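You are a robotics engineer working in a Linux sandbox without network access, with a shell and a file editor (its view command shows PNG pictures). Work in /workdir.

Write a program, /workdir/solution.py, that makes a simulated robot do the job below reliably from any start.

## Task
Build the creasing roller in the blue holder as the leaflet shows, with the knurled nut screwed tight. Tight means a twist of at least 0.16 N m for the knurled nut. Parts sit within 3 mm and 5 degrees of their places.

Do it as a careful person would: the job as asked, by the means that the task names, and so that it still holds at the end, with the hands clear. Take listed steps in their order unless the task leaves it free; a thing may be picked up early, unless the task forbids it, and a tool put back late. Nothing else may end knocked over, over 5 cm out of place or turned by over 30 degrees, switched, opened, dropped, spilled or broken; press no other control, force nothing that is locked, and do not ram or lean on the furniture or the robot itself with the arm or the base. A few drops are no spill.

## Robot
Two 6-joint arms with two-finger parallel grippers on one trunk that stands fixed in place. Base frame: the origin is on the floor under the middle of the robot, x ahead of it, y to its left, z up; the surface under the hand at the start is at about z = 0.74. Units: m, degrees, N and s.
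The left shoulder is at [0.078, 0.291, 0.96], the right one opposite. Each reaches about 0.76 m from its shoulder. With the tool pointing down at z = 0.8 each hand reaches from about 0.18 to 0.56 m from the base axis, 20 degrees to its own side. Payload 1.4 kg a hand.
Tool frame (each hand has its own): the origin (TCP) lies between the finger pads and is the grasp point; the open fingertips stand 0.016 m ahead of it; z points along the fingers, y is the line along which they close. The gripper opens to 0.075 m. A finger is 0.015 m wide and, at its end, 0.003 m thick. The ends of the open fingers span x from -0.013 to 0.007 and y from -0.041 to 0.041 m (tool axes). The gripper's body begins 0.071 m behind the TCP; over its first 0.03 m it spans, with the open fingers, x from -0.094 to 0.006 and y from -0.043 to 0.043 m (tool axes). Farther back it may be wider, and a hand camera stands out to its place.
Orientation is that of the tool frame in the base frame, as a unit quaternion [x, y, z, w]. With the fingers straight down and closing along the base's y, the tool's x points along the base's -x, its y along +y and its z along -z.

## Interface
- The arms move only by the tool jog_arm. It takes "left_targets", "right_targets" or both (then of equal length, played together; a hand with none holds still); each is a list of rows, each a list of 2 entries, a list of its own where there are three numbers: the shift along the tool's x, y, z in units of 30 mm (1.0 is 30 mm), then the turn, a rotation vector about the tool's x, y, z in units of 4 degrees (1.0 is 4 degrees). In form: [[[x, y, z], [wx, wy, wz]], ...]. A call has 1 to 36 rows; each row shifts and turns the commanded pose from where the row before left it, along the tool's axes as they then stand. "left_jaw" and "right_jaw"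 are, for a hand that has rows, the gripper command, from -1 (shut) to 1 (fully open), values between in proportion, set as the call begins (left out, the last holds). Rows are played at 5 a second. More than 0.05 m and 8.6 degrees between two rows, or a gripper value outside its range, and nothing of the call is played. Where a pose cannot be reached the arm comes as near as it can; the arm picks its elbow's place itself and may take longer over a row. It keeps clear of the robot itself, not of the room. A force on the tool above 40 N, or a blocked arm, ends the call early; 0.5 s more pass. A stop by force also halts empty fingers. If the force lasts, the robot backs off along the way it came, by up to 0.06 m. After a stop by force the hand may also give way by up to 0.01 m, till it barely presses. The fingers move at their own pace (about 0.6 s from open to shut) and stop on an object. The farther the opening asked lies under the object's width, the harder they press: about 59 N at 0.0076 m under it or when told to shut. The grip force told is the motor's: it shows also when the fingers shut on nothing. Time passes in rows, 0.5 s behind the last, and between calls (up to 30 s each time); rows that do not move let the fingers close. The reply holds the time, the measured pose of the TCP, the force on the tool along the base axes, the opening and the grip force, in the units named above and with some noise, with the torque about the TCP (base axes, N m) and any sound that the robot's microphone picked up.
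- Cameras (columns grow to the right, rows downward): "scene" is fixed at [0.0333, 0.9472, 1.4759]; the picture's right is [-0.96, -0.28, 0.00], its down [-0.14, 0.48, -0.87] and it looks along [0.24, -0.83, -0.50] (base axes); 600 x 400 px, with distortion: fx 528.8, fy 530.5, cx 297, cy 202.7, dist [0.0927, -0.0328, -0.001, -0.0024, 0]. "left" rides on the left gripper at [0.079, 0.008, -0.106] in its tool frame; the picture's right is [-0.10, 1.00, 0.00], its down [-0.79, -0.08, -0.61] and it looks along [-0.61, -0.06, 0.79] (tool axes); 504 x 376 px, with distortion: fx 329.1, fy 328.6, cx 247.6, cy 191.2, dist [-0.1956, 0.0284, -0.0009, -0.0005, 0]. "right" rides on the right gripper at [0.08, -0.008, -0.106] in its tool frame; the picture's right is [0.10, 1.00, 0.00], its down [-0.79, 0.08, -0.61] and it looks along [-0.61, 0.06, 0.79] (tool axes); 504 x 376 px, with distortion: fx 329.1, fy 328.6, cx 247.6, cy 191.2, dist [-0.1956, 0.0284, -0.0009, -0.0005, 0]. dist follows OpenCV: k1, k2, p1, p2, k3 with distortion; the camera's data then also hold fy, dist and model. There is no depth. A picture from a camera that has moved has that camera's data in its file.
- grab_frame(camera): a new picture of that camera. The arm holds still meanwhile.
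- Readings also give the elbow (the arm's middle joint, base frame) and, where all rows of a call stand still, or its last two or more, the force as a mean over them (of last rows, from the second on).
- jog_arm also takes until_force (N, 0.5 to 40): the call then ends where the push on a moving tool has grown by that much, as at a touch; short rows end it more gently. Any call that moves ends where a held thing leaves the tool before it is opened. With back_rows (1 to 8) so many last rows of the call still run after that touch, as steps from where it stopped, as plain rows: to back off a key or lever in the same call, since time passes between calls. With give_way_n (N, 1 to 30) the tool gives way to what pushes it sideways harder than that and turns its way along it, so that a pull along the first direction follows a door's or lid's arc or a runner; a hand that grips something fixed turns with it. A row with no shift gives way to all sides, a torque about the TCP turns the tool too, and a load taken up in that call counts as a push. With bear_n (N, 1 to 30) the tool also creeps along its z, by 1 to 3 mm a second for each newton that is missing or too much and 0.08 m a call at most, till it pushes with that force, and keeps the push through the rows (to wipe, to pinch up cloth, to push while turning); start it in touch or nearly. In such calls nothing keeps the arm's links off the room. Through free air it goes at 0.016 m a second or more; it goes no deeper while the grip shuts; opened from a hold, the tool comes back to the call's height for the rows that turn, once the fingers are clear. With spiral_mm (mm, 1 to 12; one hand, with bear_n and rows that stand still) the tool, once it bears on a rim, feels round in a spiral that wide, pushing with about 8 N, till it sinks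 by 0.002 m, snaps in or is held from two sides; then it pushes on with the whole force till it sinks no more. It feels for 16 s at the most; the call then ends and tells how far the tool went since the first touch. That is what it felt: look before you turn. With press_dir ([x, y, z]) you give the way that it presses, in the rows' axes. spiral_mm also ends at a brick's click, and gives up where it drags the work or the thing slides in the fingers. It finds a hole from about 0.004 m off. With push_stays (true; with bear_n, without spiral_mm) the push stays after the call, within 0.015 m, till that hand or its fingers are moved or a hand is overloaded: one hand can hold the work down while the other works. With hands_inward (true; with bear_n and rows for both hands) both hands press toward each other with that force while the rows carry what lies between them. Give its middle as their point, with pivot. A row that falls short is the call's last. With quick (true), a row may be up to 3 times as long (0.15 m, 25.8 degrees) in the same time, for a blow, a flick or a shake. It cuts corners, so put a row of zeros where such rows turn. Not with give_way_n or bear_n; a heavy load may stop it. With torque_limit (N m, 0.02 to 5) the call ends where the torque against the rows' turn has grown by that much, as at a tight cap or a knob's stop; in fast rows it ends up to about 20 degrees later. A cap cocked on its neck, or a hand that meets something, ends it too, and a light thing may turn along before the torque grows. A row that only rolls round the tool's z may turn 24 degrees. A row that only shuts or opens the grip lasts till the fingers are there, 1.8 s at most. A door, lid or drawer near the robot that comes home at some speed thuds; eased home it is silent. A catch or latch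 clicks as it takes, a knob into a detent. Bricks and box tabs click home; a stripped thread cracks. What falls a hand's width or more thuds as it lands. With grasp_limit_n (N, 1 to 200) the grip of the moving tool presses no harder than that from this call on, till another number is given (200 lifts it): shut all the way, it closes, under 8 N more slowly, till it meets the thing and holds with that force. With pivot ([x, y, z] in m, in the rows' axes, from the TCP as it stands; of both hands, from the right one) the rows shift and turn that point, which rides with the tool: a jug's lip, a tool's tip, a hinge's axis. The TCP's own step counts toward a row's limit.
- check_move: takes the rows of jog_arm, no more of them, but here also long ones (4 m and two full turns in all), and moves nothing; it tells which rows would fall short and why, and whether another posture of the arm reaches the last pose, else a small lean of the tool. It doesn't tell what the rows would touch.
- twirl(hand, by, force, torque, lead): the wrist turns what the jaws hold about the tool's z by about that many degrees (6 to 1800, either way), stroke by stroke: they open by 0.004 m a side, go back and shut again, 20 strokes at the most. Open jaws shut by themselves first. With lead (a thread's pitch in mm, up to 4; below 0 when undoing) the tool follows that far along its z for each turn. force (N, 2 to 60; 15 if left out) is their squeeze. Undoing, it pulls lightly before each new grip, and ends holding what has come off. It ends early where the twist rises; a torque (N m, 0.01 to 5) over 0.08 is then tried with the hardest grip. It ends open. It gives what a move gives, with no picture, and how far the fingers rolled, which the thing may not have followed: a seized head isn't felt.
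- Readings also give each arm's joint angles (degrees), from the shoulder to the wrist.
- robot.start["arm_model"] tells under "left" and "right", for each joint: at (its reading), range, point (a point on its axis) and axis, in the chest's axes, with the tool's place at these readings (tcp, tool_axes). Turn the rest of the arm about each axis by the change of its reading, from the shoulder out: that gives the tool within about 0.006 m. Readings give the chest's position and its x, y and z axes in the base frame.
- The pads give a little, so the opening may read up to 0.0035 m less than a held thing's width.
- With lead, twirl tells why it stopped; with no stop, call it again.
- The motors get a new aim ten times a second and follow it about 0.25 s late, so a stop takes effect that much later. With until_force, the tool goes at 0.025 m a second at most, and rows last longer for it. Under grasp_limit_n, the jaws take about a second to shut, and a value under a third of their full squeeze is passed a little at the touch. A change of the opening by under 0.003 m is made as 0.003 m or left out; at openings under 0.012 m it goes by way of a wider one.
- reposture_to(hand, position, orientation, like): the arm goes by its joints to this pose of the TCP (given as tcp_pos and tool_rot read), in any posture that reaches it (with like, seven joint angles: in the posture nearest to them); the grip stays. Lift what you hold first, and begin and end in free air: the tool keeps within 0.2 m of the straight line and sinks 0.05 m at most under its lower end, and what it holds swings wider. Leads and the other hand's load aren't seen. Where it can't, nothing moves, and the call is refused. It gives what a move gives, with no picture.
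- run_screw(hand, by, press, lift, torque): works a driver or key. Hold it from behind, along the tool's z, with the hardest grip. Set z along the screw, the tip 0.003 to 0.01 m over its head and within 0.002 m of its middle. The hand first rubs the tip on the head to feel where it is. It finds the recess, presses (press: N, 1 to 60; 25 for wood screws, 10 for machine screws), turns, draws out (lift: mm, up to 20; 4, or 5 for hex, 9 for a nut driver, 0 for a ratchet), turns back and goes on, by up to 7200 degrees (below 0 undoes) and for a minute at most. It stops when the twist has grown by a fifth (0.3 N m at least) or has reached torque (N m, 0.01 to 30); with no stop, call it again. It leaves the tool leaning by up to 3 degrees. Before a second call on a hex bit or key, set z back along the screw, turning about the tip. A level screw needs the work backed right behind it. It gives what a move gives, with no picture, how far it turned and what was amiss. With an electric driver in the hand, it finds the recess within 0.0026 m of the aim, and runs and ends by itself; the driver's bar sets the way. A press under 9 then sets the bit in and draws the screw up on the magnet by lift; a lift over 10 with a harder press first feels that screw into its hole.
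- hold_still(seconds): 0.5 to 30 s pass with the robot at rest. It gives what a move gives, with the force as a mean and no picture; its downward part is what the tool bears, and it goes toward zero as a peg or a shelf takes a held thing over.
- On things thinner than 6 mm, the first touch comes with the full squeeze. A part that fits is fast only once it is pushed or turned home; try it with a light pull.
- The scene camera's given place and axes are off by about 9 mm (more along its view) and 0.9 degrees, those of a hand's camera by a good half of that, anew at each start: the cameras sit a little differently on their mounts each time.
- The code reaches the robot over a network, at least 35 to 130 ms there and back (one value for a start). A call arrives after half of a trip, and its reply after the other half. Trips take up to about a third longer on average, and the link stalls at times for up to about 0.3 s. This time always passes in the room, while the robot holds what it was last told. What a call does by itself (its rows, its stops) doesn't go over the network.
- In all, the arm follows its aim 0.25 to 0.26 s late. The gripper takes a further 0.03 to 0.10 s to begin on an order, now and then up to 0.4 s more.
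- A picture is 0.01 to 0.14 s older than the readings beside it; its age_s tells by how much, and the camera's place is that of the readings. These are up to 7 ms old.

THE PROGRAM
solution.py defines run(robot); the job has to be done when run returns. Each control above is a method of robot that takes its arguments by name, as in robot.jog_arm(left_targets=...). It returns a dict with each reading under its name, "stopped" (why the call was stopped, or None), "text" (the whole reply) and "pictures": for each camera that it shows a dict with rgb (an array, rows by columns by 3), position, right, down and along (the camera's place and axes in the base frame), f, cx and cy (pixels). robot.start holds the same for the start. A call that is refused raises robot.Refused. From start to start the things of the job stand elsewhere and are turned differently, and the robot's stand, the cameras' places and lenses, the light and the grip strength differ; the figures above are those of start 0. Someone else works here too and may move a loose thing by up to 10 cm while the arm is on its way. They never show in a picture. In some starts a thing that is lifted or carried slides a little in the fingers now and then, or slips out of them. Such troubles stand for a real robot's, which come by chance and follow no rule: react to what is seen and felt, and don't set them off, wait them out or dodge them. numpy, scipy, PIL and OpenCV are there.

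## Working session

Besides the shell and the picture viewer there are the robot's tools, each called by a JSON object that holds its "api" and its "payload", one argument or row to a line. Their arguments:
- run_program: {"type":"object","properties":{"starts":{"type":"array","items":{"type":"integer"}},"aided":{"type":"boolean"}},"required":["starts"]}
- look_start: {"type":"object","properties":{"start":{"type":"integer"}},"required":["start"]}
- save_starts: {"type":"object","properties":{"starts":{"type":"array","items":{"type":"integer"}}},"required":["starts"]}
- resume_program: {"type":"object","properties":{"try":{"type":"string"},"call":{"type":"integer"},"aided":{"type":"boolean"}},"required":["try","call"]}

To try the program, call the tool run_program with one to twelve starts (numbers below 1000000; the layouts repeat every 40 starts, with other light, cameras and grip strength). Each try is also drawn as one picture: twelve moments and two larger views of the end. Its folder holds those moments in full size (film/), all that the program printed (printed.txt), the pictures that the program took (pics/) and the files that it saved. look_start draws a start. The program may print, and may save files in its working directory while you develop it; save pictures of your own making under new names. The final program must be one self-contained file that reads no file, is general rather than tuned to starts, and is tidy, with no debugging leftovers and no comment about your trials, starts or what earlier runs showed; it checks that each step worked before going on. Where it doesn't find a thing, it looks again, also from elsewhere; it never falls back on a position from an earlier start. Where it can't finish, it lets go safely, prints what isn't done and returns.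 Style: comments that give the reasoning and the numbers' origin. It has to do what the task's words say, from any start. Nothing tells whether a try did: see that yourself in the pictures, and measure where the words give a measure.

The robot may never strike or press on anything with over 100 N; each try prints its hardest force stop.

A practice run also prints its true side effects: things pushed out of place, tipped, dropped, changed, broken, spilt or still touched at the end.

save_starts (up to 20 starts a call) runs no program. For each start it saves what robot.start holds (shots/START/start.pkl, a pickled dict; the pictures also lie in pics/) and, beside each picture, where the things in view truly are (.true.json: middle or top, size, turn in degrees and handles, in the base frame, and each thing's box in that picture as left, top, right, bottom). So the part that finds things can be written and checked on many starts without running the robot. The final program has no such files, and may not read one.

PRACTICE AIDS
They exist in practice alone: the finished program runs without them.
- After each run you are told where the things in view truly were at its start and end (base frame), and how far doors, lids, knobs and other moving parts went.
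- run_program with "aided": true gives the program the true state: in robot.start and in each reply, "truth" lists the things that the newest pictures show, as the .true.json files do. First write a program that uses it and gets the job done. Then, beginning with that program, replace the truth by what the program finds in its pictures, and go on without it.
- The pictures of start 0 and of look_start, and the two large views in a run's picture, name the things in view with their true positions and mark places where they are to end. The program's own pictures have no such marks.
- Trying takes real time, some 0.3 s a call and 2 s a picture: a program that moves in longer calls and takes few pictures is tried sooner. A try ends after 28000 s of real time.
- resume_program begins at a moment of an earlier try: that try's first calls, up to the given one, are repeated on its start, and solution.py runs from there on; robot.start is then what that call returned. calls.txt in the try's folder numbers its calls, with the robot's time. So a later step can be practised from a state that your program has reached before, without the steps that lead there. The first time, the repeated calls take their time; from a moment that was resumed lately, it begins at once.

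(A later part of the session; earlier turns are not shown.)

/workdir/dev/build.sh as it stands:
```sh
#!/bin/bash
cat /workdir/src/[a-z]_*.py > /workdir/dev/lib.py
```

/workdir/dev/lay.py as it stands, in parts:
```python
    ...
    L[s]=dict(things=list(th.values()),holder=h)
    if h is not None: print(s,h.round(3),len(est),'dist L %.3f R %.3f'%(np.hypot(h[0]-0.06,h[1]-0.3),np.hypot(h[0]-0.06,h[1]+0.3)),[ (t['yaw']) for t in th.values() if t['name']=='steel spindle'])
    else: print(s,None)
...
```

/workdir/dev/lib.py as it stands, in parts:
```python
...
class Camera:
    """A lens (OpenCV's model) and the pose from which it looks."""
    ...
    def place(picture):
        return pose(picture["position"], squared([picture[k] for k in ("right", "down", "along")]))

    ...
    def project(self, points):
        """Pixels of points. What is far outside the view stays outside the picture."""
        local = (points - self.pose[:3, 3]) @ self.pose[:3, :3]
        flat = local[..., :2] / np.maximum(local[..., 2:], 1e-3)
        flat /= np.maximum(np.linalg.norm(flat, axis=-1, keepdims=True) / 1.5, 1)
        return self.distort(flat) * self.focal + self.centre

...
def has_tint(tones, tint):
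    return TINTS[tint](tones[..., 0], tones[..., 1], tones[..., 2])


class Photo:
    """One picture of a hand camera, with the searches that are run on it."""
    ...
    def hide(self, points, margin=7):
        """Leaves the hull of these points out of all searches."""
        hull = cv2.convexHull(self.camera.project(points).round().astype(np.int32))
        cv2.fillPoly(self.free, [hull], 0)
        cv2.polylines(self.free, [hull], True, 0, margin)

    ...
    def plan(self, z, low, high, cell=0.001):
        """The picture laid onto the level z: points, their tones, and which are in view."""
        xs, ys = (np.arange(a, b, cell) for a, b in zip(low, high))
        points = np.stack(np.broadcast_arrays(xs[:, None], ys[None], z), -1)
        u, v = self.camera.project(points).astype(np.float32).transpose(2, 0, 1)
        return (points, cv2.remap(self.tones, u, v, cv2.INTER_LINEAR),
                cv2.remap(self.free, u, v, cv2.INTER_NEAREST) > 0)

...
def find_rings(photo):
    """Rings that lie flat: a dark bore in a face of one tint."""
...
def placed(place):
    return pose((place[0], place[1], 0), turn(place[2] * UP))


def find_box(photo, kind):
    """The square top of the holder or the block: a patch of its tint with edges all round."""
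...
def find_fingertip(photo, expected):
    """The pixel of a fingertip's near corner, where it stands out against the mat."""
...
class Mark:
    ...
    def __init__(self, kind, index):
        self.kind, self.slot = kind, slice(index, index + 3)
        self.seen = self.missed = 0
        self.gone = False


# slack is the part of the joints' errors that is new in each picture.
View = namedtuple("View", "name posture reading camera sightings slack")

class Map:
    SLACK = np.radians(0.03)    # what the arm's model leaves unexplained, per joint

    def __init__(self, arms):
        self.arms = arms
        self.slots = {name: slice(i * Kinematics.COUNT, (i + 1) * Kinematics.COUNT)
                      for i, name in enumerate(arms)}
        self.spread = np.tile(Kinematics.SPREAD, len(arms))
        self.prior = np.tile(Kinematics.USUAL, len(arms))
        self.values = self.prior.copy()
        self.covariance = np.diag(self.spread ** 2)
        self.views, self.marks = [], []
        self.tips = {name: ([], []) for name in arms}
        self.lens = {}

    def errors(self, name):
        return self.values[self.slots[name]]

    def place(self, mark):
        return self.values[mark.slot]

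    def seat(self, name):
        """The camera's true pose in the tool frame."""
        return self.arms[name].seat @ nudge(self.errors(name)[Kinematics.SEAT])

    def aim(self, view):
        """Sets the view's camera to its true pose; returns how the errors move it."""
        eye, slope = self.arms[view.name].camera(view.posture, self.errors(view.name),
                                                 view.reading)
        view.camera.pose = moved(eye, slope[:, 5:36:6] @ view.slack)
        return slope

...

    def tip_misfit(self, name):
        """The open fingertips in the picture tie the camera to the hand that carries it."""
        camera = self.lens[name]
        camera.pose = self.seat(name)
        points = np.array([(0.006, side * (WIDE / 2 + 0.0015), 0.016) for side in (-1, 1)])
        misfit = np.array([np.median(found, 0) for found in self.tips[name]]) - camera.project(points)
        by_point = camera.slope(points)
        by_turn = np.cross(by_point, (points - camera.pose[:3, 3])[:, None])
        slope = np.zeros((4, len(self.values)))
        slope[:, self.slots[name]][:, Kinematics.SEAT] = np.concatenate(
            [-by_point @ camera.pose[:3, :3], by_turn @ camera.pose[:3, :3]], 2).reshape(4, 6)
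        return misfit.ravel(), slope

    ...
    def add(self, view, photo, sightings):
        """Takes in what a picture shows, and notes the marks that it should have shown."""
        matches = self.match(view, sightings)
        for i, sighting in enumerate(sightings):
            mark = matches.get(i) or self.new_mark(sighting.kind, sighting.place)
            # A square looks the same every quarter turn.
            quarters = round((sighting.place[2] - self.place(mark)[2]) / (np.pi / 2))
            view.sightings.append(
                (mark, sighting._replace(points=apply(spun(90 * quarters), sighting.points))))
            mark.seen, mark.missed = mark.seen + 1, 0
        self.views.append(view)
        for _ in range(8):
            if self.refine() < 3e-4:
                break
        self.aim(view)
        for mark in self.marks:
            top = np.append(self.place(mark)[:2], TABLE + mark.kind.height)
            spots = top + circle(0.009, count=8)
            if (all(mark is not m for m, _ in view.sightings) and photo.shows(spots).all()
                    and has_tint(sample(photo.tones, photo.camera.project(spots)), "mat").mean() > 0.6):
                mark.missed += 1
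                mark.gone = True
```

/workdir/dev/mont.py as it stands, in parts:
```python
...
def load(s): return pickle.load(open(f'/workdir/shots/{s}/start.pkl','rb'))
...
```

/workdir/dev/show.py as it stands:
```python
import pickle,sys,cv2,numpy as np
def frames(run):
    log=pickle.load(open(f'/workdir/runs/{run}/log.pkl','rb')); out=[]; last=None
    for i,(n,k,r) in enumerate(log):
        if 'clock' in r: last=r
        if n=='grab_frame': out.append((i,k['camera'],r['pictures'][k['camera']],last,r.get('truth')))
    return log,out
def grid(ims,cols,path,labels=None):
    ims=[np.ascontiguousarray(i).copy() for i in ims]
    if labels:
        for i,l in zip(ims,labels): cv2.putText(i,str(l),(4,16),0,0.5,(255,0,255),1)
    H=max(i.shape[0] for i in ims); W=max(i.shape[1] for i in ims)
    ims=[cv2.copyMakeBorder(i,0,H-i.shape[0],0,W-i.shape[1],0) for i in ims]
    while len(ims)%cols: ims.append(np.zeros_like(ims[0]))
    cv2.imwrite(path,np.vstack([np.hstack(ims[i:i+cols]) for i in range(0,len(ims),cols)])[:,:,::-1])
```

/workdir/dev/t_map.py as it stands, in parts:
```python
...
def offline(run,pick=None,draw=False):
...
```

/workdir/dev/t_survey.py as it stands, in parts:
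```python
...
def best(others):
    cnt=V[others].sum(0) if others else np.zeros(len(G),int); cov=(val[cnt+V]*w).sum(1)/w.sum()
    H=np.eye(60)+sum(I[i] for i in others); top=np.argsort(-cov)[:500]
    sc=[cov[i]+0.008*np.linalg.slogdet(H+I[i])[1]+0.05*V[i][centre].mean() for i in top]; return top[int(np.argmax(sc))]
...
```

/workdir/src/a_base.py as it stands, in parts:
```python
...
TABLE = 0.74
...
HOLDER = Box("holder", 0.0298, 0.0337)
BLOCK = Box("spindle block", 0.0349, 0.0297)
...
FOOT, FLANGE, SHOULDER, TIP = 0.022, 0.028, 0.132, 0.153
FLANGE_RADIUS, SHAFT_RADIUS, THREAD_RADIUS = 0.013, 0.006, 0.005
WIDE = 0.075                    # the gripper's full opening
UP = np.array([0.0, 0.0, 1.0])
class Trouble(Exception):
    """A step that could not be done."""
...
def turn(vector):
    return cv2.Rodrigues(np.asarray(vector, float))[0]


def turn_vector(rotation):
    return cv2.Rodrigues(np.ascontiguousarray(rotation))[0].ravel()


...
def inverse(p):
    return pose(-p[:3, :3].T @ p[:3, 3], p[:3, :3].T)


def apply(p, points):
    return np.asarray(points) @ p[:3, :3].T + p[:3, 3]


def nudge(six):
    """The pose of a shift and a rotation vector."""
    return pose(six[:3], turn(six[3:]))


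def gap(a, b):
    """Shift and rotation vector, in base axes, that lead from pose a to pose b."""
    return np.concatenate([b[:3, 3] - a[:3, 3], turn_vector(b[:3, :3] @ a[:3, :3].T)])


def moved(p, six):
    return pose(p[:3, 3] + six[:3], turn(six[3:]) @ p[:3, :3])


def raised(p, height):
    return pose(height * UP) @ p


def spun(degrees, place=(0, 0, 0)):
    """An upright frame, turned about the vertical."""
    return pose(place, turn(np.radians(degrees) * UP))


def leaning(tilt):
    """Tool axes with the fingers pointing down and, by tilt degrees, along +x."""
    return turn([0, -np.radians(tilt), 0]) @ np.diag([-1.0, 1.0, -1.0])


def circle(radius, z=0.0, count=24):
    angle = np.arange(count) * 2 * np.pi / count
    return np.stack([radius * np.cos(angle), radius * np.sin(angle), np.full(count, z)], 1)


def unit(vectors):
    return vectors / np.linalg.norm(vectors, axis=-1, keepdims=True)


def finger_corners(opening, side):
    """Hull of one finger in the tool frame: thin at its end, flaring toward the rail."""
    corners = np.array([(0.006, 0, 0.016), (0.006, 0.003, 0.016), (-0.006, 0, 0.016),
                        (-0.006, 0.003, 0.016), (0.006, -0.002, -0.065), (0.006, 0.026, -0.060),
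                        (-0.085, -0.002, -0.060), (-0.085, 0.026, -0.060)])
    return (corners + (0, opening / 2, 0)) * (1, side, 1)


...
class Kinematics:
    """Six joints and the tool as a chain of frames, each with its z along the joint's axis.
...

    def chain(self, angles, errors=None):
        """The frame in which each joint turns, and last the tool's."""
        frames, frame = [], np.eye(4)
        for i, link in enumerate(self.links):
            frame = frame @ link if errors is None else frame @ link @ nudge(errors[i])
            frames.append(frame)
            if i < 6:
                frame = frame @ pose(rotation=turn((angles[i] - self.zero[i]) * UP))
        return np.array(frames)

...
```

```bash
cd /workdir/src; python3 - <<'EOF'
s=open('a_base.py').read()
i=s.index("    def chain(self")
s=s[:i]+'''    def chain(self, angles, flaws=None):
        """The frame in which each joint turns, and last the tool's."""
        frames, frame = [], np.eye(4)
        for i, link in enumerate(self.links if flaws is None else flaws):
            frame = frame @ link
            frames.append(frame)
            if i < 6:
                frame = frame @ pose(rotation=turn((angles[i] - self.zero[i]) * UP))
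        return np.array(frames)

    def solve(self, target, angles, flaws=None):
        """Joint angles for a tool pose, found from a guess, and whether they reach it."""
        last = np.inf
        for _ in range(25):
            frames = self.chain(angles, flaws)
            miss = gap(frames[6], target) * (1, 1, 1, 0.2, 0.2, 0.2)
            if miss @ miss < 1e-10 or abs(last - miss @ miss) < 1e-3 * miss @ miss:
                break
            last = miss @ miss
            axes, arms = frames[:6, :3, 2], frames[6, :3, 3] - frames[:6, :3, 3]
            slope = np.hstack([np.cross(axes, arms), 0.2 * axes])
            step = np.linalg.solve(slope @ slope.T + 1e-5 * np.eye(6), slope @ miss)
            angles = np.clip(angles + step * min(1, 0.5 / abs(step).max()), self.low, self.high)
        return angles, miss @ miss < 1e-8

    def loads(self, angles):
        """The torque of the arm's weight on each joint."""
        frames = self.chain(angles)
        places = frames[:, :3, 3]
        middles = (places[:-1] + places[1:]) / 2
        middles[5] = places[5] + 0.04 * frames[6, :3, 2]
        moments = [self.MASSES[j:] @ (middles[j:] - places[j]) for j in range(6)]
        return (frames[:6, :3, 2] * np.cross(moments, -9.81 * UP)).sum(1)

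    def flawed(self, errors, loads, play, slack):
        """The links as they truly are."""
        local = errors[:42].reshape(7, 6).copy()
        local[:6, 5] += errors[self.FLEX] * loads + errors[self.PLAY] * play + slack
        return [link @ nudge(error) for link, error in zip(self.links, local)]

    def camera(self, errors, view):
        """The camera's true pose, and how each error shifts and turns it (6 x 60)."""
        frames = self.chain(view.angles, self.flawed(errors, view.loads, view.play, view.slack))
        eye = frames[6] @ self.seat @ nudge(errors[self.SEAT])
        frames = np.concatenate([frames, [eye]])
        axes = frames[:, :3, :3].transpose(0, 2, 1)
        slope = np.zeros((8, 6, 6))
        slope[:, :3, :3] = slope[:, 3:, 3:] = axes
        slope[:, 3:, :3] = np.cross(axes, (eye[:3, 3] - frames[:, :3, 3])[:, None])
        joints = slope[:6, 5]
        return eye, np.vstack([*slope[:7], joints * view.loads[:, None],
                               joints * view.play[:, None], slope[7]]).T
'''
s=s.replace("flaws","links").replace("self.links if links is None else links","links or self.links")
open('a_base.py','w').write(s)
s=open('c_map.py').read()
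s=s.replace('"name posture reading camera sightings slack"','"name angles loads play slack camera sightings"')
s=s.replace('''        eye, slope = self.arms[view.name].camera(view.posture, self.errors(view.name),
                                                 view.reading)
        view.camera.pose = moved(eye, slope[:, 5:36:6] @ view.slack)
''','''        view.camera.pose, slope = self.arms[view.name].camera(self.errors(view.name), view)
''')
s=s.replace("    def __init__(self, arms):\n        self.arms = arms\n","    def __init__(self, start):\n        self.arms = arms = {name: Kinematics(start, name) for name in (\"left\", \"right\")}\n")
s=s.replace("        self.lens = {}\n","        self.lens = {name: Camera(start[\"pictures\"][name]) for name in arms}\n")
s=s.replace('''    def tip_misfit(self, name):''','''    def note_fingertips(self, name, photo):
        self.lens[name].pose = self.arms[name].seat
        for found, pixel in zip(self.tips[name], self.lens[name].project(self.FINGERTIPS)):
            tip = find_fingertip(photo, pixel)
            if tip is not None:
                found.append(tip)

    def tip_misfit(self, name):''')
s=s.replace('''        camera = self.lens[name]
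        camera.pose = self.seat(name)
        points = np.array([(0.006, side * (WIDE / 2 + 0.0015), 0.016) for side in (-1, 1)])
''','''        camera, points = self.lens[name], self.FINGERTIPS
        camera.pose = self.seat(name)
''').replace("per joint\n","per joint\n    FINGERTIPS = np.array([(0.006, side * (WIDE / 2 + 0.0015), 0.016) for side in (-1, 1)])\n")
s=s.replace("                mark.missed += 1\n","").replace("mark.seen, mark.missed = mark.seen + 1, 0","mark.seen += 1").replace("self.seen = self.missed = 0","self.seen = 0")
open('c_map.py','w').write(s)
EOF
cat > d_motion.py <<'EOF'


# ----------------------------------------------------------------------------------------
# Moving a hand to true poses.
# ----------------------------------------------------------------------------------------
def line(a, b, step=0.02, angle=6.0):
    """Poses along the straight way from a to b, both included."""
    six = gap(a, b)
    count = max(np.linalg.norm(six[:3]) / step, np.degrees(np.linalg.norm(six[3:])) / angle, 1)
    return [moved(a, six * t) for t in np.linspace(0, 1, int(np.ceil(count)) + 1)]


def hand_balls(opening):
    """Balls (x, y, z, radius) in the tool frame that cover fingers, gripper and camera."""
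    fingers = []
    for side in (-1, 1):
        end, base = finger_corners(opening, side).reshape(2, 2, 2, 3)
        for up, across in product(np.linspace(0, 1, 8), np.linspace(0, 1, 8)):
            level = end + up * (base - end)
            fingers.extend(level[0] + across * (level[1] - level[0]))
    rail = [(x, y, -0.078, 0.007) for x, y in product(np.linspace(-0.087, 0, 7),
                                                      np.linspace(-0.04, 0.04, 7))]
    stalk = [(x, 0, -0.128, 0.014) for x in (0.0, 0.02, 0.04, 0.06)]
    return np.vstack([np.c_[fingers, np.zeros(len(fingers))], rail, stalk,
                      [(0.083, 0, -0.122, 0.028), (-0.044, 0, -0.115, 0.036)]])


def carried(frame, balls):
    return np.c_[apply(frame, balls[:, :3]), balls[:, 3]]


class Hand:
    """One arm. All poses here are true ones, on the map; the readings stay inside."""

    def __init__(self, robot, name, chart):
        self.robot, self.name, self.chart, self.arm = robot, name, chart, chart.arms[name]
        self.side = 1 if name == "left" else -1
        self.angles, self.play, self.slack = self.arm.zero, np.zeros(6), np.zeros(6)
        self.load = np.zeros((0, 4))        # balls round what the fingers hold
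        self.read(robot.start)

    def read(self, reply):
        self.reply = reply
        self.opening = reply[self.name + "_opening"]
        *vector, scalar = unit(np.array(reply[self.name + "_tool_rot"]))
        rotation = turn(2 * np.arctan2(np.linalg.norm(vector), scalar) * unit(np.array(vector)))
        # The joint angles are rounded to 0.1 degrees, nearly 1 mm; the tool's place is finer.
        rounded = np.radians(reply[self.name + "_joint angles"])[self.arm.joints]
        angles = self.arm.solve(pose(reply[self.name + "_tcp_pos"], rotation), rounded)[0]
        # A motor that turns back first crosses its joint's play.
        width = abs(Kinematics.USUAL[Kinematics.PLAY]) + np.radians(0.02)
        self.play = np.clip(self.play + (angles - self.angles) / width, -1, 1)
        self.angles = angles
        return reply

    def links(self, angles):
        return self.arm.flawed(self.chart.errors(self.name), self.arm.loads(angles), self.play,
                               self.slack)

    @property
    def pose(self):
        return self.arm.chain(self.angles, self.links(self.angles))[6]

    def reach(self, target, guess):
        """Joint angles for a true pose, or None if they come near a joint's end."""
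        angles, reached = self.arm.solve(target, guess, self.links(guess))
        # A nearly straight elbow makes the hand's height uncertain.
        room = np.radians([6, 6, 26, 6, 6, 5])
        inside = np.all((angles > self.arm.low + room) & (angles < self.arm.high - room))
        return angles if reached and inside else None

    def bearing(self, place):
        """Direction of a place from the shoulder, in degrees."""
        return np.degrees(np.arctan2(*(np.asarray(place)[:2] - self.arm.shoulder[:2])[::-1]))

    def balls(self, angles, shape):
        """Balls round the hand, its wrist and its forearm at these joint angles."""
        frames = self.arm.chain(angles, self.links(self.angles))
        elbow, wrist, knuckle, roll = frames[2:6, :3, 3]
        limb = [(elbow + wrist) / 2, wrist, knuckle, 1.6 * knuckle - 0.6 * roll, roll]
        return np.vstack([carried(frames[6], shape), np.c_[limb, np.full(5, 0.045)]])

    def jog(self, rows, **options):
        """Plays rows, 36 to a call; says whether they all ran."""
        for first in range(0, len(rows), 36):
            reply = self.read(self.robot.jog_arm(
                **{self.name + "_targets": rows[first:first + 36]}, **options))
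            if reply["stopped"] or "out of reach" in reply["text"]:
                return False
        return True

    def jog_through(self, way, **options):
        """Runs through joint angles; the first is where the command now stands."""
        tools = [self.arm.chain(angles)[6] for angles in way]
        steps = [inverse(a) @ b for a, b in zip(tools, tools[1:])]
        return self.jog([[(s[:3, 3] / 0.03).tolist(),
                          (np.degrees(turn_vector(s[:3, :3])) / 4).tolist()] for s in steps],
                        **options)

    def follow(self, poses, **options):
        """Runs through true poses; the first is where the command now stands."""
        way = [self.angles]
        for target in poses:
            way.append(self.arm.solve(target, way[-1], self.links(way[-1]))[0])
        return self.jog_through(way[1:], **options)

    def slide(self, target, step=0.02, **options):
        return self.follow(line(self.pose, target, step), **options)

    def settle(self, target, across=0.0005, along=0.001, tries=6):
        """Creeps up on a pose. The joints stick, so each try adds what is still missing."""
        for _ in range(tries):
            miss = gap(self.pose, target)
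            if (np.hypot(*miss[:2]) < across and abs(miss[2]) < along
                    and np.linalg.norm(miss[3:]) < np.radians(0.6)):
                return True
            if not self.slide(target):
                break
        return False

    def jaws(self, opening, rows=1, **options):
        self.jog([[[0, 0, 0], [0, 0, 0]]] * rows,
                 **{self.name + "_jaw": float(np.clip(2 * opening / WIDE - 1, -1, 1))}, **options)

    def photo(self):
        """A new picture with the hand itself masked out, and its view for the map."""
        photo = Photo(self.robot.grab_frame(camera=self.name)["pictures"][self.name])
        angles = self.arm.solve(photo.camera.pose @ inverse(self.arm.seat), self.angles)[0]
        view = View(self.name, angles, self.arm.loads(angles), self.play, self.slack.copy(),
                    photo.camera, [])
        self.chart.aim(view)
        tool = self.tool_in(photo)
        for side in (-1, 1):
            photo.hide(apply(tool, finger_corners(self.opening, side)))
        photo.hide(apply(tool, list(product((0.006, -0.09), (-0.07, 0.07), (-0.064, -0.1)))))
        return photo, view

    def tool_in(self, photo):
        return photo.camera.pose @ inverse(self.chart.seat(self.name))


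# An upright obstacle: a rectangle about a frame's origin, widened by a radius, up to top.
Post = namedtuple("Post", "frame half radius top")
# The robot's own shelf, and the wall on its right.
FIXTURES = [Post(pose(), (0.165, 0.44), 0.0, 0.855), Post(pose((0, -1, 0)), (2, 0.46), 0.0, 2.0)]
LEAFLET_TOP, LEAFLET_LEAN = 1.01, np.radians(28)


def leaflet_front(photos):
    """(y, x) along the foot of the leaflets: where a wide stretch without mat begins."""
    cell, mat = 0.005, False
    for photo in photos:
        points, tones, seen = photo.plan(TABLE, (0.45, -0.6), (0.9, 0.6), cell)
        mat = mat | ndimage.binary_opening(has_tint(tones, "mat") & seen, np.ones((2, 2)))
    covered = ndimage.binary_opening(~mat, np.ones((14, 16)))       # larger than any part
    covered[:round(0.08 / cell)], covered[-1] = False, True
    front = points[np.argmax(covered, 0), 0, 0] - cell
    return points[0, :, 1], ndimage.minimum_filter1d(front, 5)


def clearance(balls, posts, front):
    """How near these balls come to anything that stands on the table."""
    x, y, z, radius = balls.T
    edge = np.interp(y, *front)
    nearest = np.maximum((edge - x) * np.cos(LEAFLET_LEAN) + (z - TABLE) * np.sin(LEAFLET_LEAN),
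                         z - LEAFLET_TOP)
    for post in posts:
        outside = abs(apply(inverse(post.frame), balls[:, :3])[:, :2]) - post.half
        beside = (np.linalg.norm(np.maximum(outside, 0), axis=1) + np.minimum(outside.max(1), 0)
                  - post.radius)
        above = z - post.top
        nearest = np.minimum(nearest, np.where((beside > 0) & (above > 0), np.hypot(beside, above),
                                               np.maximum(beside, above)))
    return (nearest - radius).min()
EOF
cat > e_job.py <<'EOF'


# ----------------------------------------------------------------------------------------
# The job.
# ----------------------------------------------------------------------------------------
# The left hand's views (x, y, yaw, tilt); the right hand's are their mirror images. Together
# they show all of the mat within reach about three times, from varied postures.
SURVEY = ((0.28, 0.18, -15, 0), (0.44, 0.18, -15, 10), (0.40, 0.12, -75, 10),
          (0.40, 0.36, -90, -10), (0.32, 0.12, 45, 0), (0.40, 0.0, 75, -20),
          (0.44, 0.24, 90, -20))
SURVEY_LEVEL = 0.97             # the fingertips pass 5 cm over the spindle
PARKING = (0.25, 0.38, 1.0)
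PAD = np.array([0, 0, 0.011])   # the middle of the fingers' ends, in the tool frame
HOLDER_TOP = TABLE + 0.034
SPINDLE_GRIP = TIP - 0.058      # on the smooth shaft, with the tip clear of the gripper's body


def holding(tilt, height):
    """The tool's pose in the frame of an upright thing that it holds at this height."""
    return pose(height * UP - leaning(tilt) @ PAD, leaning(tilt))


Plan = namedtuple("Plan", "cost hand grip pick place")


class Job:
    def __init__(self, robot):
        self.robot = robot
        self.chart = Map(robot.start)
        self.hands = [Hand(robot, name, self.chart) for name in self.chart.arms]
        self.front = ((0.0,), (0.53,))
        self.built = []             # (radius, top) of what stands in the holder
        self.in_block = True

    # -- Looking ---------------------------------------------------------------------------

    def marks(self, kind):
        """Where things of a kind were seen and not missed since, the best known first."""
        return sorted((m for m in self.chart.marks if m.kind is kind and not m.gone),
                      key=lambda m: -m.seen)

    def frame(self, mark, z=TABLE):
        return raised(placed(self.chart.place(mark)), z)

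    def look(self, hand):
        photo, view = hand.photo()
        if hand.opening > WIDE - 0.0004:
            self.chart.note_fingertips(hand.name, photo)
        plain = photo.free.copy()
        if len(hand.load):
            photo.hide(carried(hand.tool_in(photo), hand.load)[:, :3], 15)
        bottom = HOLDER_TOP
        for radius, top in self.built:
            photo.hide(apply(self.frame(self.holder, 0),
                             np.vstack([circle(radius, bottom), circle(radius, top)])))
            bottom = top
        boxes = [find_box(photo, kind) for kind in (HOLDER, BLOCK)]
        self.chart.add(view, photo, [box for box in boxes if box] + find_rings(photo))
        hand.slack, photo.free, photo.marks = view.slack, plain, [m for m, _ in view.sightings]
        return photo

    def survey(self):
        photos = []
        for hand in self.hands:
            for x, y, yaw, tilt in SURVEY:
                self.travel(hand, spun(hand.side * yaw, (x, hand.side * y, SURVEY_LEVEL))
                            @ pose(rotation=leaning(tilt)))
                photos.append(self.look(hand))
        self.front = leaflet_front(photos)
        self.holder = self.marks(HOLDER)[0]

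    # -- Getting about ---------------------------------------------------------------------

    def posts(self, but=None):
        posts = list(FIXTURES)
        for mark in self.chart.marks:
            if mark.gone or mark is but:
                continue
            frame, kind = self.frame(mark, 0), mark.kind
            if isinstance(kind, Ring):
                posts.append(Post(frame, (0, 0), kind.radius, TABLE + kind.height))
                continue
            posts.append(Post(frame, (kind.half, kind.half), 0, TABLE + kind.height))
            if kind is BLOCK and self.in_block:
                posts.append(Post(frame, (0, 0), SHAFT_RADIUS, TABLE + kind.height - FOOT + TIP))
            if kind is HOLDER:
                # Its ears run along y, whichever quarter turn the mark has.
                quarters = round(self.chart.place(mark)[2] / (np.pi / 2))
                posts.append(Post(frame @ spun(-90 * quarters), (0.012, 0.052), 0, TABLE + 0.012))
                posts += [Post(frame, (0, 0), radius, top) for radius, top in self.built]
        return posts

    def overhead(self, hand, tool, angles):
        """Angles that bring the hand and its load high above all, drawn in as reach needs."""
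        lowest = carried(tool, np.vstack([hand_balls(WIDE), hand.load]))[:, 2].min()
        tool = raised(tool, max(0.935 - lowest, 0))
        inward = np.append(unit(hand.arm.shoulder[:2] - tool[:2, 3]), 0)
        for pull in np.arange(0, 0.3, 0.02):
            found = hand.reach(pose(pull * inward) @ tool, angles)
            if found is not None:
                return [found]
        return []

    def route(self, hand, goal):
        """The way through joint angles to a goal: straight if that is clear, else over the top."""
        shape, posts = np.vstack([hand_balls(hand.opening), hand.load]), self.posts()
        start = hand.angles
        tools = [hand.arm.chain(q, hand.links(q))[6] for q in (start, goal)]
        rise, sink = (self.overhead(hand, tool, q) for tool, q in zip(tools, (start, goal)))

        def room(angles):
            balls = hand.balls(angles, shape)
            return min(clearance(balls, posts, self.front), balls[:, 2].min() - TABLE)

        enough = min(0.018, 0.8 * room(start), 0.8 * room(goal))
        options = []
        for stops in ([], sink, rise, rise + sink):
            stops, way = [start, *stops, goal], [start]
            for a, b in zip(stops, stops[1:]):
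                # Even steps of at most 3 cm and 6 degrees of the tool.
                tools = [hand.arm.chain(a + t * (b - a))[6] for t in np.linspace(0, 1, 7)]
                count = 6 * max(max(np.linalg.norm(g[:3]) / 0.03, np.linalg.norm(g[3:]) / 0.105)
                                for g in map(gap, tools, tools[1:]))
                way += list(np.linspace(a, b, int(count) + 2)[1:])
            options.append((min(room(q) for a, b in zip(way, way[1:])
                                for q in ((a + b) / 2, b)), way))
            if options[-1][0] >= enough:
                break
        least, way = max(options, key=lambda option: option[0])
        if least < min(enough, 0.004):
            raise Trouble("no clear way for the %s hand" % hand.name)
        return way

    def travel(self, hand, target):
        for other in self.hands:
            if other is not hand:
                self.park(other)
        self.drive(hand, target)

    def drive(self, hand, target):
        goal = hand.reach(target, hand.arm.zero)
        if goal is None:
            raise Trouble("a place is out of the %s hand's reach" % hand.name)
        hand.slack = np.zeros(6)
        if not hand.jog_through(self.route(hand, goal)):
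            raise Trouble("the %s arm was stopped on its way" % hand.name)

    def park(self, hand):
        target = pose(np.multiply(PARKING, (1, hand.side, 1)), leaning(0))
        if np.linalg.norm(gap(hand.pose, target)[:3]) > 0.04:
            self.drive(hand, target)

    # -- Choosing a grip -------------------------------------------------------------------

    def stance(self, hand, frame, grip, lifts, opening, posts):
        """The cost of working at these heights over a frame with this grip; None if it can't."""
        angles, shape, room = hand.arm.zero, hand_balls(opening), 1.0
        for lift in lifts:
            angles = hand.reach(raised(frame, lift) @ grip, angles)
            if angles is None:
                return None
            room = min(room, clearance(hand.balls(angles, shape), posts, self.front))
        if room < 0.003:
            return None
        # A bent elbow and a wrist near its middle place the hand best.
        return (max(0.015 - room, 0) / 0.004 + (angles[5] / 1.2) ** 2
                + max(np.radians(45) - angles[2], 0) / 0.2)

    def plan_spindle(self, block):
        source = self.frame(block, TABLE + BLOCK.height - FOOT)
        socket = self.frame(self.holder, HOLDER_TOP - FOOT)
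        plans = []
        for hand, tilt in product(self.hands, (15, 25, 35, 45, 55)):
            grip = holding(tilt, SPINDLE_GRIP)
            # The foot fits the socket every quarter turn.
            for yaw in range(0, 90, 15):
                both = []
                for frame, but in ((source, block), (socket, None)):
                    ahead = hand.bearing(frame[:3, 3]) - np.degrees(turn_vector(frame[:3, :3])[2])
                    first = yaw + 90 * np.floor((ahead - yaw) / 90)
                    options = [(self.stance(hand, frame @ spun(a), grip, (0.045, 0), 0.04,
                                            self.posts(but)), a) for a in (first, first + 90)]
                    both += sorted((cost, a) for cost, a in options if cost is not None)[:1]
                if len(both) == 2:
                    plans.append(Plan(both[0][0] + both[1][0] + tilt / 15, hand, grip,
                                      both[0][1], both[1][1]))
        return min(plans, key=lambda plan: plan.cost)
EOF
cat > /workdir/dev/tap.py <<'EOF'
import pickle, sys, os, traceback
import numpy as np
np.set_printoptions(precision=2,suppress=True,linewidth=170)
class Tap:
    """Logs all calls so that a run can be replayed offline."""
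    def __init__(s,robot): s._r=robot; s.start=robot.start; s.Refused=robot.Refused; s.log=[('start',{},robot.start)]; s.truth=robot.start.get('truth')
    def __getattr__(s,n):
        f=getattr(s._r,n)
        def call(**k):
            r=f(**k); s.log.append((n,k,r))
            if r.get('truth'): s.truth=r['truth']
            return r
        return call
    def save(s): pickle.dump(s.log,open('log.pkl','wb'))
class End(BaseException): pass
class Replay:
    class Refused(Exception): pass
    def __init__(s,run,upto=10**9): s.all=pickle.load(open(f'/workdir/runs/{run}/log.pkl','rb')); s.start=s.all[0][2]; s.log=s.all[:1]; s.upto=min(upto,len(s.all)-1); s.truth=s.start.get('truth')
    def __getattr__(s,n):
        def call(**k):
            i=len(s.log)
            if i>s.upto or s.all[i][0]!=n: raise End(i,n)
            s.log.append(s.all[i]); r=s.all[i][2]
            if r.get('truth'): s.truth=r['truth']
            return r
        return call
    def save(s): pass
EOF
../dev/build.sh
cat > /workdir/solution.py <<'EOF'
import sys; sys.path.insert(0,'/workdir/dev')
from lib import *
from tap import Tap
def tr(robot,name):
    t=[t for t in robot.truth or [] if t['name']==name]
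    return [(x['centre'],x['yaw'],x['tilt']) for x in t]
def run(robot):
    robot=Tap(robot)
    try:
        J=Job(robot); J.survey()
        for m in J.chart.marks: print(m.kind.name,m.seen,m.gone,J.chart.place(m)*[1e3,1e3,57.3])
        print('front',J.front[1][::10])
        block=J.marks(BLOCK)[0]; P=J.plan_spindle(block); h=P.hand
        print(P.cost,h.name,P.pick,P.place,P.grip)
        src=lambda: J.frame(block,TABLE+BLOCK.height-FOOT)@spun(P.pick)
        def rep(tag,T): print(len(robot.log),tag,gap(h.pose,T)*np.repeat([1e3,57.3],3),'slack',np.degrees(h.slack),'F',h.reply[h.name+'_wrist_force'],'o',h.opening,h.reply['stopped'],tr(robot,'steel spindle'))
        T=raised(src(),0.07)@P.grip
        while h.reach(T,h.angles) is None: T=raised(T,-0.01)
        back=src()@pose((-0.05,0,0.03))@P.grip
        J.travel(h,back); J.look(h); rep('back',back)
        h.jaws(0.04); h.slide(src()@P.grip); h.settle(src()@P.grip); rep('at',src()@P.grip); J.look(h); rep('looked',src()@P.grip)
        h.settle(src()@P.grip); rep('at',src()@P.grip)
        h.jaws(0); J.look(h); rep('closed',src()@P.grip); grip=inverse(src())@h.pose; J.in_block=False
        h.slide(raised(src(),0.045)@grip,0.005); J.look(h); rep('lifted',raised(src(),0.045)@grip)
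        dst=lambda: J.frame(J.holder,HOLDER_TOP-FOOT)@spun(P.place)
        J.travel(h,raised(dst(),0.045)@grip); J.look(h); rep('over',raised(dst(),0.045)@grip)
        for lift in (0.035,0.026):
            T=raised(dst(),lift)@grip; h.settle(T); J.look(h); T=raised(dst(),lift)@grip; rep('hover',T)
        h.settle(T); rep('hover',T)
        for lift in (0.018,0.012,0.006,0,-0.004):
            T=raised(dst(),lift)@grip; h.slide(T,0.003); J.look(h); rep('down',T)
        h.jaws(0.04); J.look(h); rep('open',T)
        h.slide(dst()@pose((-0.05,0,0.03))@grip); J.look(h); rep('away',T)
    finally: robot.save()
EOF
```

```text
(no output)
```

{"api": "run_program", "payload": {
  "starts": [8],
  "aided": true
}}

```text
start 8: the program ran to its end; ended at 119 s after 86 calls; force stops 0; side effects: none; picture: runs/008_start8/film.png
truly, at the start (base frame, m): steel spindle middle [0.343, 0.122, 0.824], turned -107.0 degrees; feed wheel middle [0.524, -0.101, 0.749], turned 37.0 degrees; short spacer middle [0.234, -0.164, 0.748], turned -80.0 degrees; creasing wheel middle [0.288, -0.105, 0.747], turned -173.0 degrees; long spacer middle [0.428, -0.153, 0.756], turned -128.0 degrees; creasing wheel middle [0.273, 0.009, 0.747], turned -93.0 degrees; steel collar middle [0.439, 0.024, 0.746], turned -156.0 degrees; knurled nut middle [0.315, -0.29, 0.747], turned 112.0 degrees; spindle block middle [0.343, 0.122, 0.755], turned -107.0 degrees; gusset envelope right flap middle [0.349, 0.331, 0.741], turned to -0.0 degrees (shut 90.0, open 0.0); gusset envelope right gusset middle [0.349, 0.36, 0.741], turned to -0.0 degrees (shut 90.0, open 0.0); leaflet middle [0.702, -0.095, 0.873], turned -96.0 degrees; gusset envelope middle [0.349,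 0.45, 0.741], turned -90.0 degrees; gusset envelope bottom gusset middle [0.281, 0.45, 0.741], turned to 0.0 degrees (shut 90.0, open 0.0); gusset envelope bottom flap middle [0.233, 0.45, 0.741], turned to 0.0 degrees (shut 90.0, open 0.0); gusset envelope top gusset middle [0.419, 0.45, 0.741], turned to 0.0 degrees (shut 90.0, open 0.0)
truly, at the end (base frame, m): steel spindle middle [0.493, -0.098, 0.762], turned -124.0 degrees; feed wheel middle [0.528, -0.103, 0.749], turned 37.0 degrees; short spacer middle [0.234, -0.164, 0.748], turned -80.0 degrees; creasing wheel middle [0.288, -0.105, 0.747], turned -173.0 degrees; long spacer middle [0.428, -0.153, 0.756], turned -128.0 degrees; creasing wheel middle [0.273, 0.009, 0.747], turned -93.0 degrees; steel collar middle [0.439, 0.024, 0.746], turned -156.0 degrees; knurled nut middle [0.315, -0.29, 0.747], turned 112.0 degrees; spindle block middle [0.352, 0.13, 0.755], turned -107.0 degrees; leaflet middle [0.702, -0.095, 0.873], turned -96.0 degrees; gusset envelope right flap middle [0.349, 0.331, 0.741], turned to -0.0 degrees (shut 90.0, open 0.0)
truly, parts that move: gusset envelope right flap turns from 90 (shut) to 0 (open) degrees: -0 at the start, -0 to -0 on the way, -0 at the end; gusset envelope right gusset turns from 90 (shut) to 0 (open) degrees: -0 at the start, -0 to -0 on the way, -0 at the end; gusset envelope bottom gusset turns from 90 (shut) to 0 (open) degrees: 0 at the start, 0 to 0 on the way, 0 at the end; gusset envelope bottom flap turns from 90 (shut) to 0 (open) degrees: 0 at the start, 0 to 0 on the way, 0 at the end; gusset envelope top gusset turns from 90 (shut) to 0 (open) degrees: 0 at the start, 0 to 0 on the way, 0 at the end; gusset envelope top flap turns from 90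 (shut) to 0 (open) degrees: 0 at the start, 0 to 0 on the way, 0 at the end; gusset envelope tab turns from 90 (shut) to 0 (open) degrees: 0 at the start, 0 to 0 on the way, 0 at the end; gusset envelope left gusset turns from 90 (shut) to 0 (open) degrees: -0 at the start, -0 to -0 on the way, -0 at the end
 0.  0. -0.  0.] F [0.2, 0.0, 0.5] o 0.04 None [([0.346, 0.122, 0.825], -103.0, 3)]
43 looked [-2.37 -0.38  2.07  0.08  0.21  0.11] slack [-0.    0.03  0.02  0.01  0.   -0.  ] F [0.2, 0.0, 0.5] o 0.04 None [([0.346, 0.122, 0.825], -103.0, 3)]
49 at [-0.14  0.75  0.06  0.07  0.02  0.32] slack [-0.    0.03  0.02  0.01  0.   -0.  ] F [-0.9, 0.7, 1.1] o 0.04 None [([0.344, 0.122, 0.824], -103.0, 0)]
51 closed [ 0.52  2.18  0.85  0.28 -0.51  0.66] slack [ 0.03  0.03  0.03  0.02  0.   -0.01] F [-0.9, 0.1, 0.5] o 0.0111 None [([0.353, 0.129, 0.824], -105.0, 1)]
53 lifted [ 0.74 -2.42  6.46 -0.58 -0.43  0.1 ] slack [-0.01  0.02 -0.01 -0.02 -0.02  0.04] F [0.0, -0.3, -1.7] o 0.0111 None [([0.351, 0.131, 0.863], -105.0, 2)]
55 over [-1.76  0.12 -4.89 -0.28  0.21  0.39] slack [ 0. -0. -0. -0. -0.  0.] F [-5.0, 4.8, -2.7] o 0.0111 None [([0.395, -0.056, 0.871], -89.0, 2)]
60 hover [-0.48  0.13  0.6  -0.18  0.05  0.25] slack [-0.    0.01 -0.01 -0.02  0.02 -0.  ] F [0.9, -0.7, -1.5] o 0.0111 None [([0.394, -0.055, 0.856], -89.0, 2)]
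67 hover [-2.62 -3.19  5.22 -0.06 -0.41  0.04] slack [ 0.02 -0.03 -0.02 -0.01 -0.01 -0.  ] F [-1.9, 1.8, 3.9] o 0.0111 None [([0.393, -0.056, 0.85], -88.0, 2)]
73 hover [ 0.64 -1.36  1.74 -0.41 -0.19 -0.16] slack [ 0.02 -0.03 -0.02 -0.01 -0.01 -0.  ] F [-0.5, 1.1, -2.7] o 0.0111 None [([0.39, -0.057, 0.853], -88.0, 2)]
75 down [-0.84 -0.47 -3.02 -0.07 -0.12 -0.02] slack [-0.02  0.02 -0.   -0.01  0.03 -0.03] F [0.9, -0.7, -1.2] o 0.0111 None [([0.391, -0.058, 0.85], -88.0, 1)]
77 down [ 0.41 -1.02 -8.73  0.3   0.36 -0.03] slack [-0.03  0.    0.01  0.01  0.02 -0.01] F [2.0, -2.5, 2.8] o 0.0111 None [([0.391, -0.058, 0.85], -88.0, 1)]
79 down [ -0.98  -1.31 -14.51   0.68   0.54  -0.02] slack [-0.07 -0.06 -0.01  0.02  0.06 -0.03] F [-4.1, 4.3, 4.9] o 0.0111 None [([0.39, -0.058, 0.85], -88.0, 1)]
81 down [ -2.72   2.24 -20.32   0.84   1.21   0.15] slack [-0.14 -0.05  0.01  0.05  0.09 -0.03] F [-1.7, 3.2, 11.4] o 0.0111 None [([0.392, -0.059, 0.85], -88.0, 2)]
83 down [-17.07  12.66 -20.02   3.82   4.77  -0.43] slack [-0.04 -0.01 -0.01 -0.01  0.01  0.01] F [-1.9, 4.4, 15.2] o 0.0112 None [([0.41, -0.069, 0.849], -89.0, 17)]
85 open [-0.16 -5.15 39.95 -1.82 -1.02  0.01] slack [-0.06  0.07  0.04 -0.    0.    0.02] F [-0.1, 0.8, -0.6] o 0.04 None [([0.493, -0.098, 0.762], -124.0, 81)]
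87 away [ 44.13 -17.25 -35.     0.89  -0.46   0.62] slack [ 0.11 -0.   -0.05 -0.05 -0.08  0.05] F [-2.1, 2.2, -1.4] o 0.04 None [([0.493, -0.098, 0.762], -124.0, 81)]
```

```bash
cd /workdir/dev; head -30 ../runs/008_start8/printed.txt; cat > sheet.py <<'EOF'
from show import *
run=sys.argv[1]; a=int(sys.argv[2]); b=int(sys.argv[3]) if len(sys.argv)>3 else 10**9
log,fr=frames(run); F=[f for f in fr if a<=f[0]<=b][:12]
grid([f[2]['rgb'] for f in F],min(4,len(F)),'/workdir/v/a.png',labels=[f[0] for f in F])
EOF
python3 sheet.py 008_start8 30
```

```text
holder 2 False [385.69 -29.89   2.88]
spindle block 1 False [336.98 137.4  -14.89]
creasing wheel 1 True [271.75  23.95   0.  ]
creasing wheel 1 True [290.16 -85.8    0.  ]
long spacer 1 True [ 428.98 -128.97    0.  ]
steel collar 2 True [436.62  22.92   0.  ]
feed wheel 1 True [526.38 -97.47   0.  ]
holder 1 False [386.11 -51.83   2.03]
creasing wheel 1 True [271.36   3.93   0.  ]
long spacer 1 True [ 431.73 -153.87    0.  ]
holder 1 False [383.9  -40.92   1.97]
steel collar 1 True [434.83  34.63   0.  ]
holder 5 False [367.5  -51.14   1.83]
creasing wheel 4 False [251.63   4.42   0.  ]
steel collar 5 False [418.02  24.64   0.  ]
feed wheel 6 False [506.81 -98.33   0.  ]
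short spacer 3 False [ 217.58 -169.9     0.  ]
creasing wheel 3 False [ 270.   -109.77    0.  ]
knurled nut 4 False [ 302.32 -294.52    0.  ]
long spacer 6 False [ 412.1  -153.72    0.  ]
front [0.68 0.68 0.68 0.89 0.89 0.77 0.6  0.6  0.6  0.6  0.61 0.61 0.62 0.62 0.63 0.89 0.89 0.77 0.6  0.6  0.59 0.58 0.58 0.58]
1.1250762005514565 left -30.0 -30.0 [[-0.97  0.    0.26 -0.  ]
 [ 0.    1.    0.    0.  ]
 [-0.26  0.   -0.97  0.11]
 [ 0.    0.    0.    1.  ]]
34 back [ 2.04 -1.93 -1.39 -0.32 -0.26  0.04] slack [-0.  0.  0.  0. -0.  0.] F [2.6, -1.0, 1.4] o 0.075 None [([0.343, 0.122, 0.824], -107.0, 0)]
42 at [-1.06  0.29 -0.17  0.04  0.17 -0.07] slack [-0.  0.  0.  0. -0.  0.] F [0.2, 0.0, 0.5] o 0.04 None [([0.346, 0.122, 0.825], -103.0, 3)]
43 looked [-2.37 -0.38  2.07  0.08  0.21  0.11] slack [-0.    0.03  0.02  0.01  0.   -0.  ] F [0.2, 0.0, 0.5] o 0.04 None [([0.346, 0.122, 0.825], -103.0, 3)]
49 at [-0.14  0.75  0.06  0.07  0.02  0.32] slack [-0.    0.03  0.02  0.01  0.   -0.  ] F [-0.9, 0.7, 1.1] o 0.04 None [([0.344, 0.122, 0.824], -103.0, 0)]
51 closed [ 0.52  2.18  0.85  0.28 -0.51  0.66] slack [ 0.03  0.03  0.03  0.02  0.   -0.01] F [-0.9, 0.1, 0.5] o 0.0111 None [([0.353, 0.129, 0.824], -105.0, 1)]
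```

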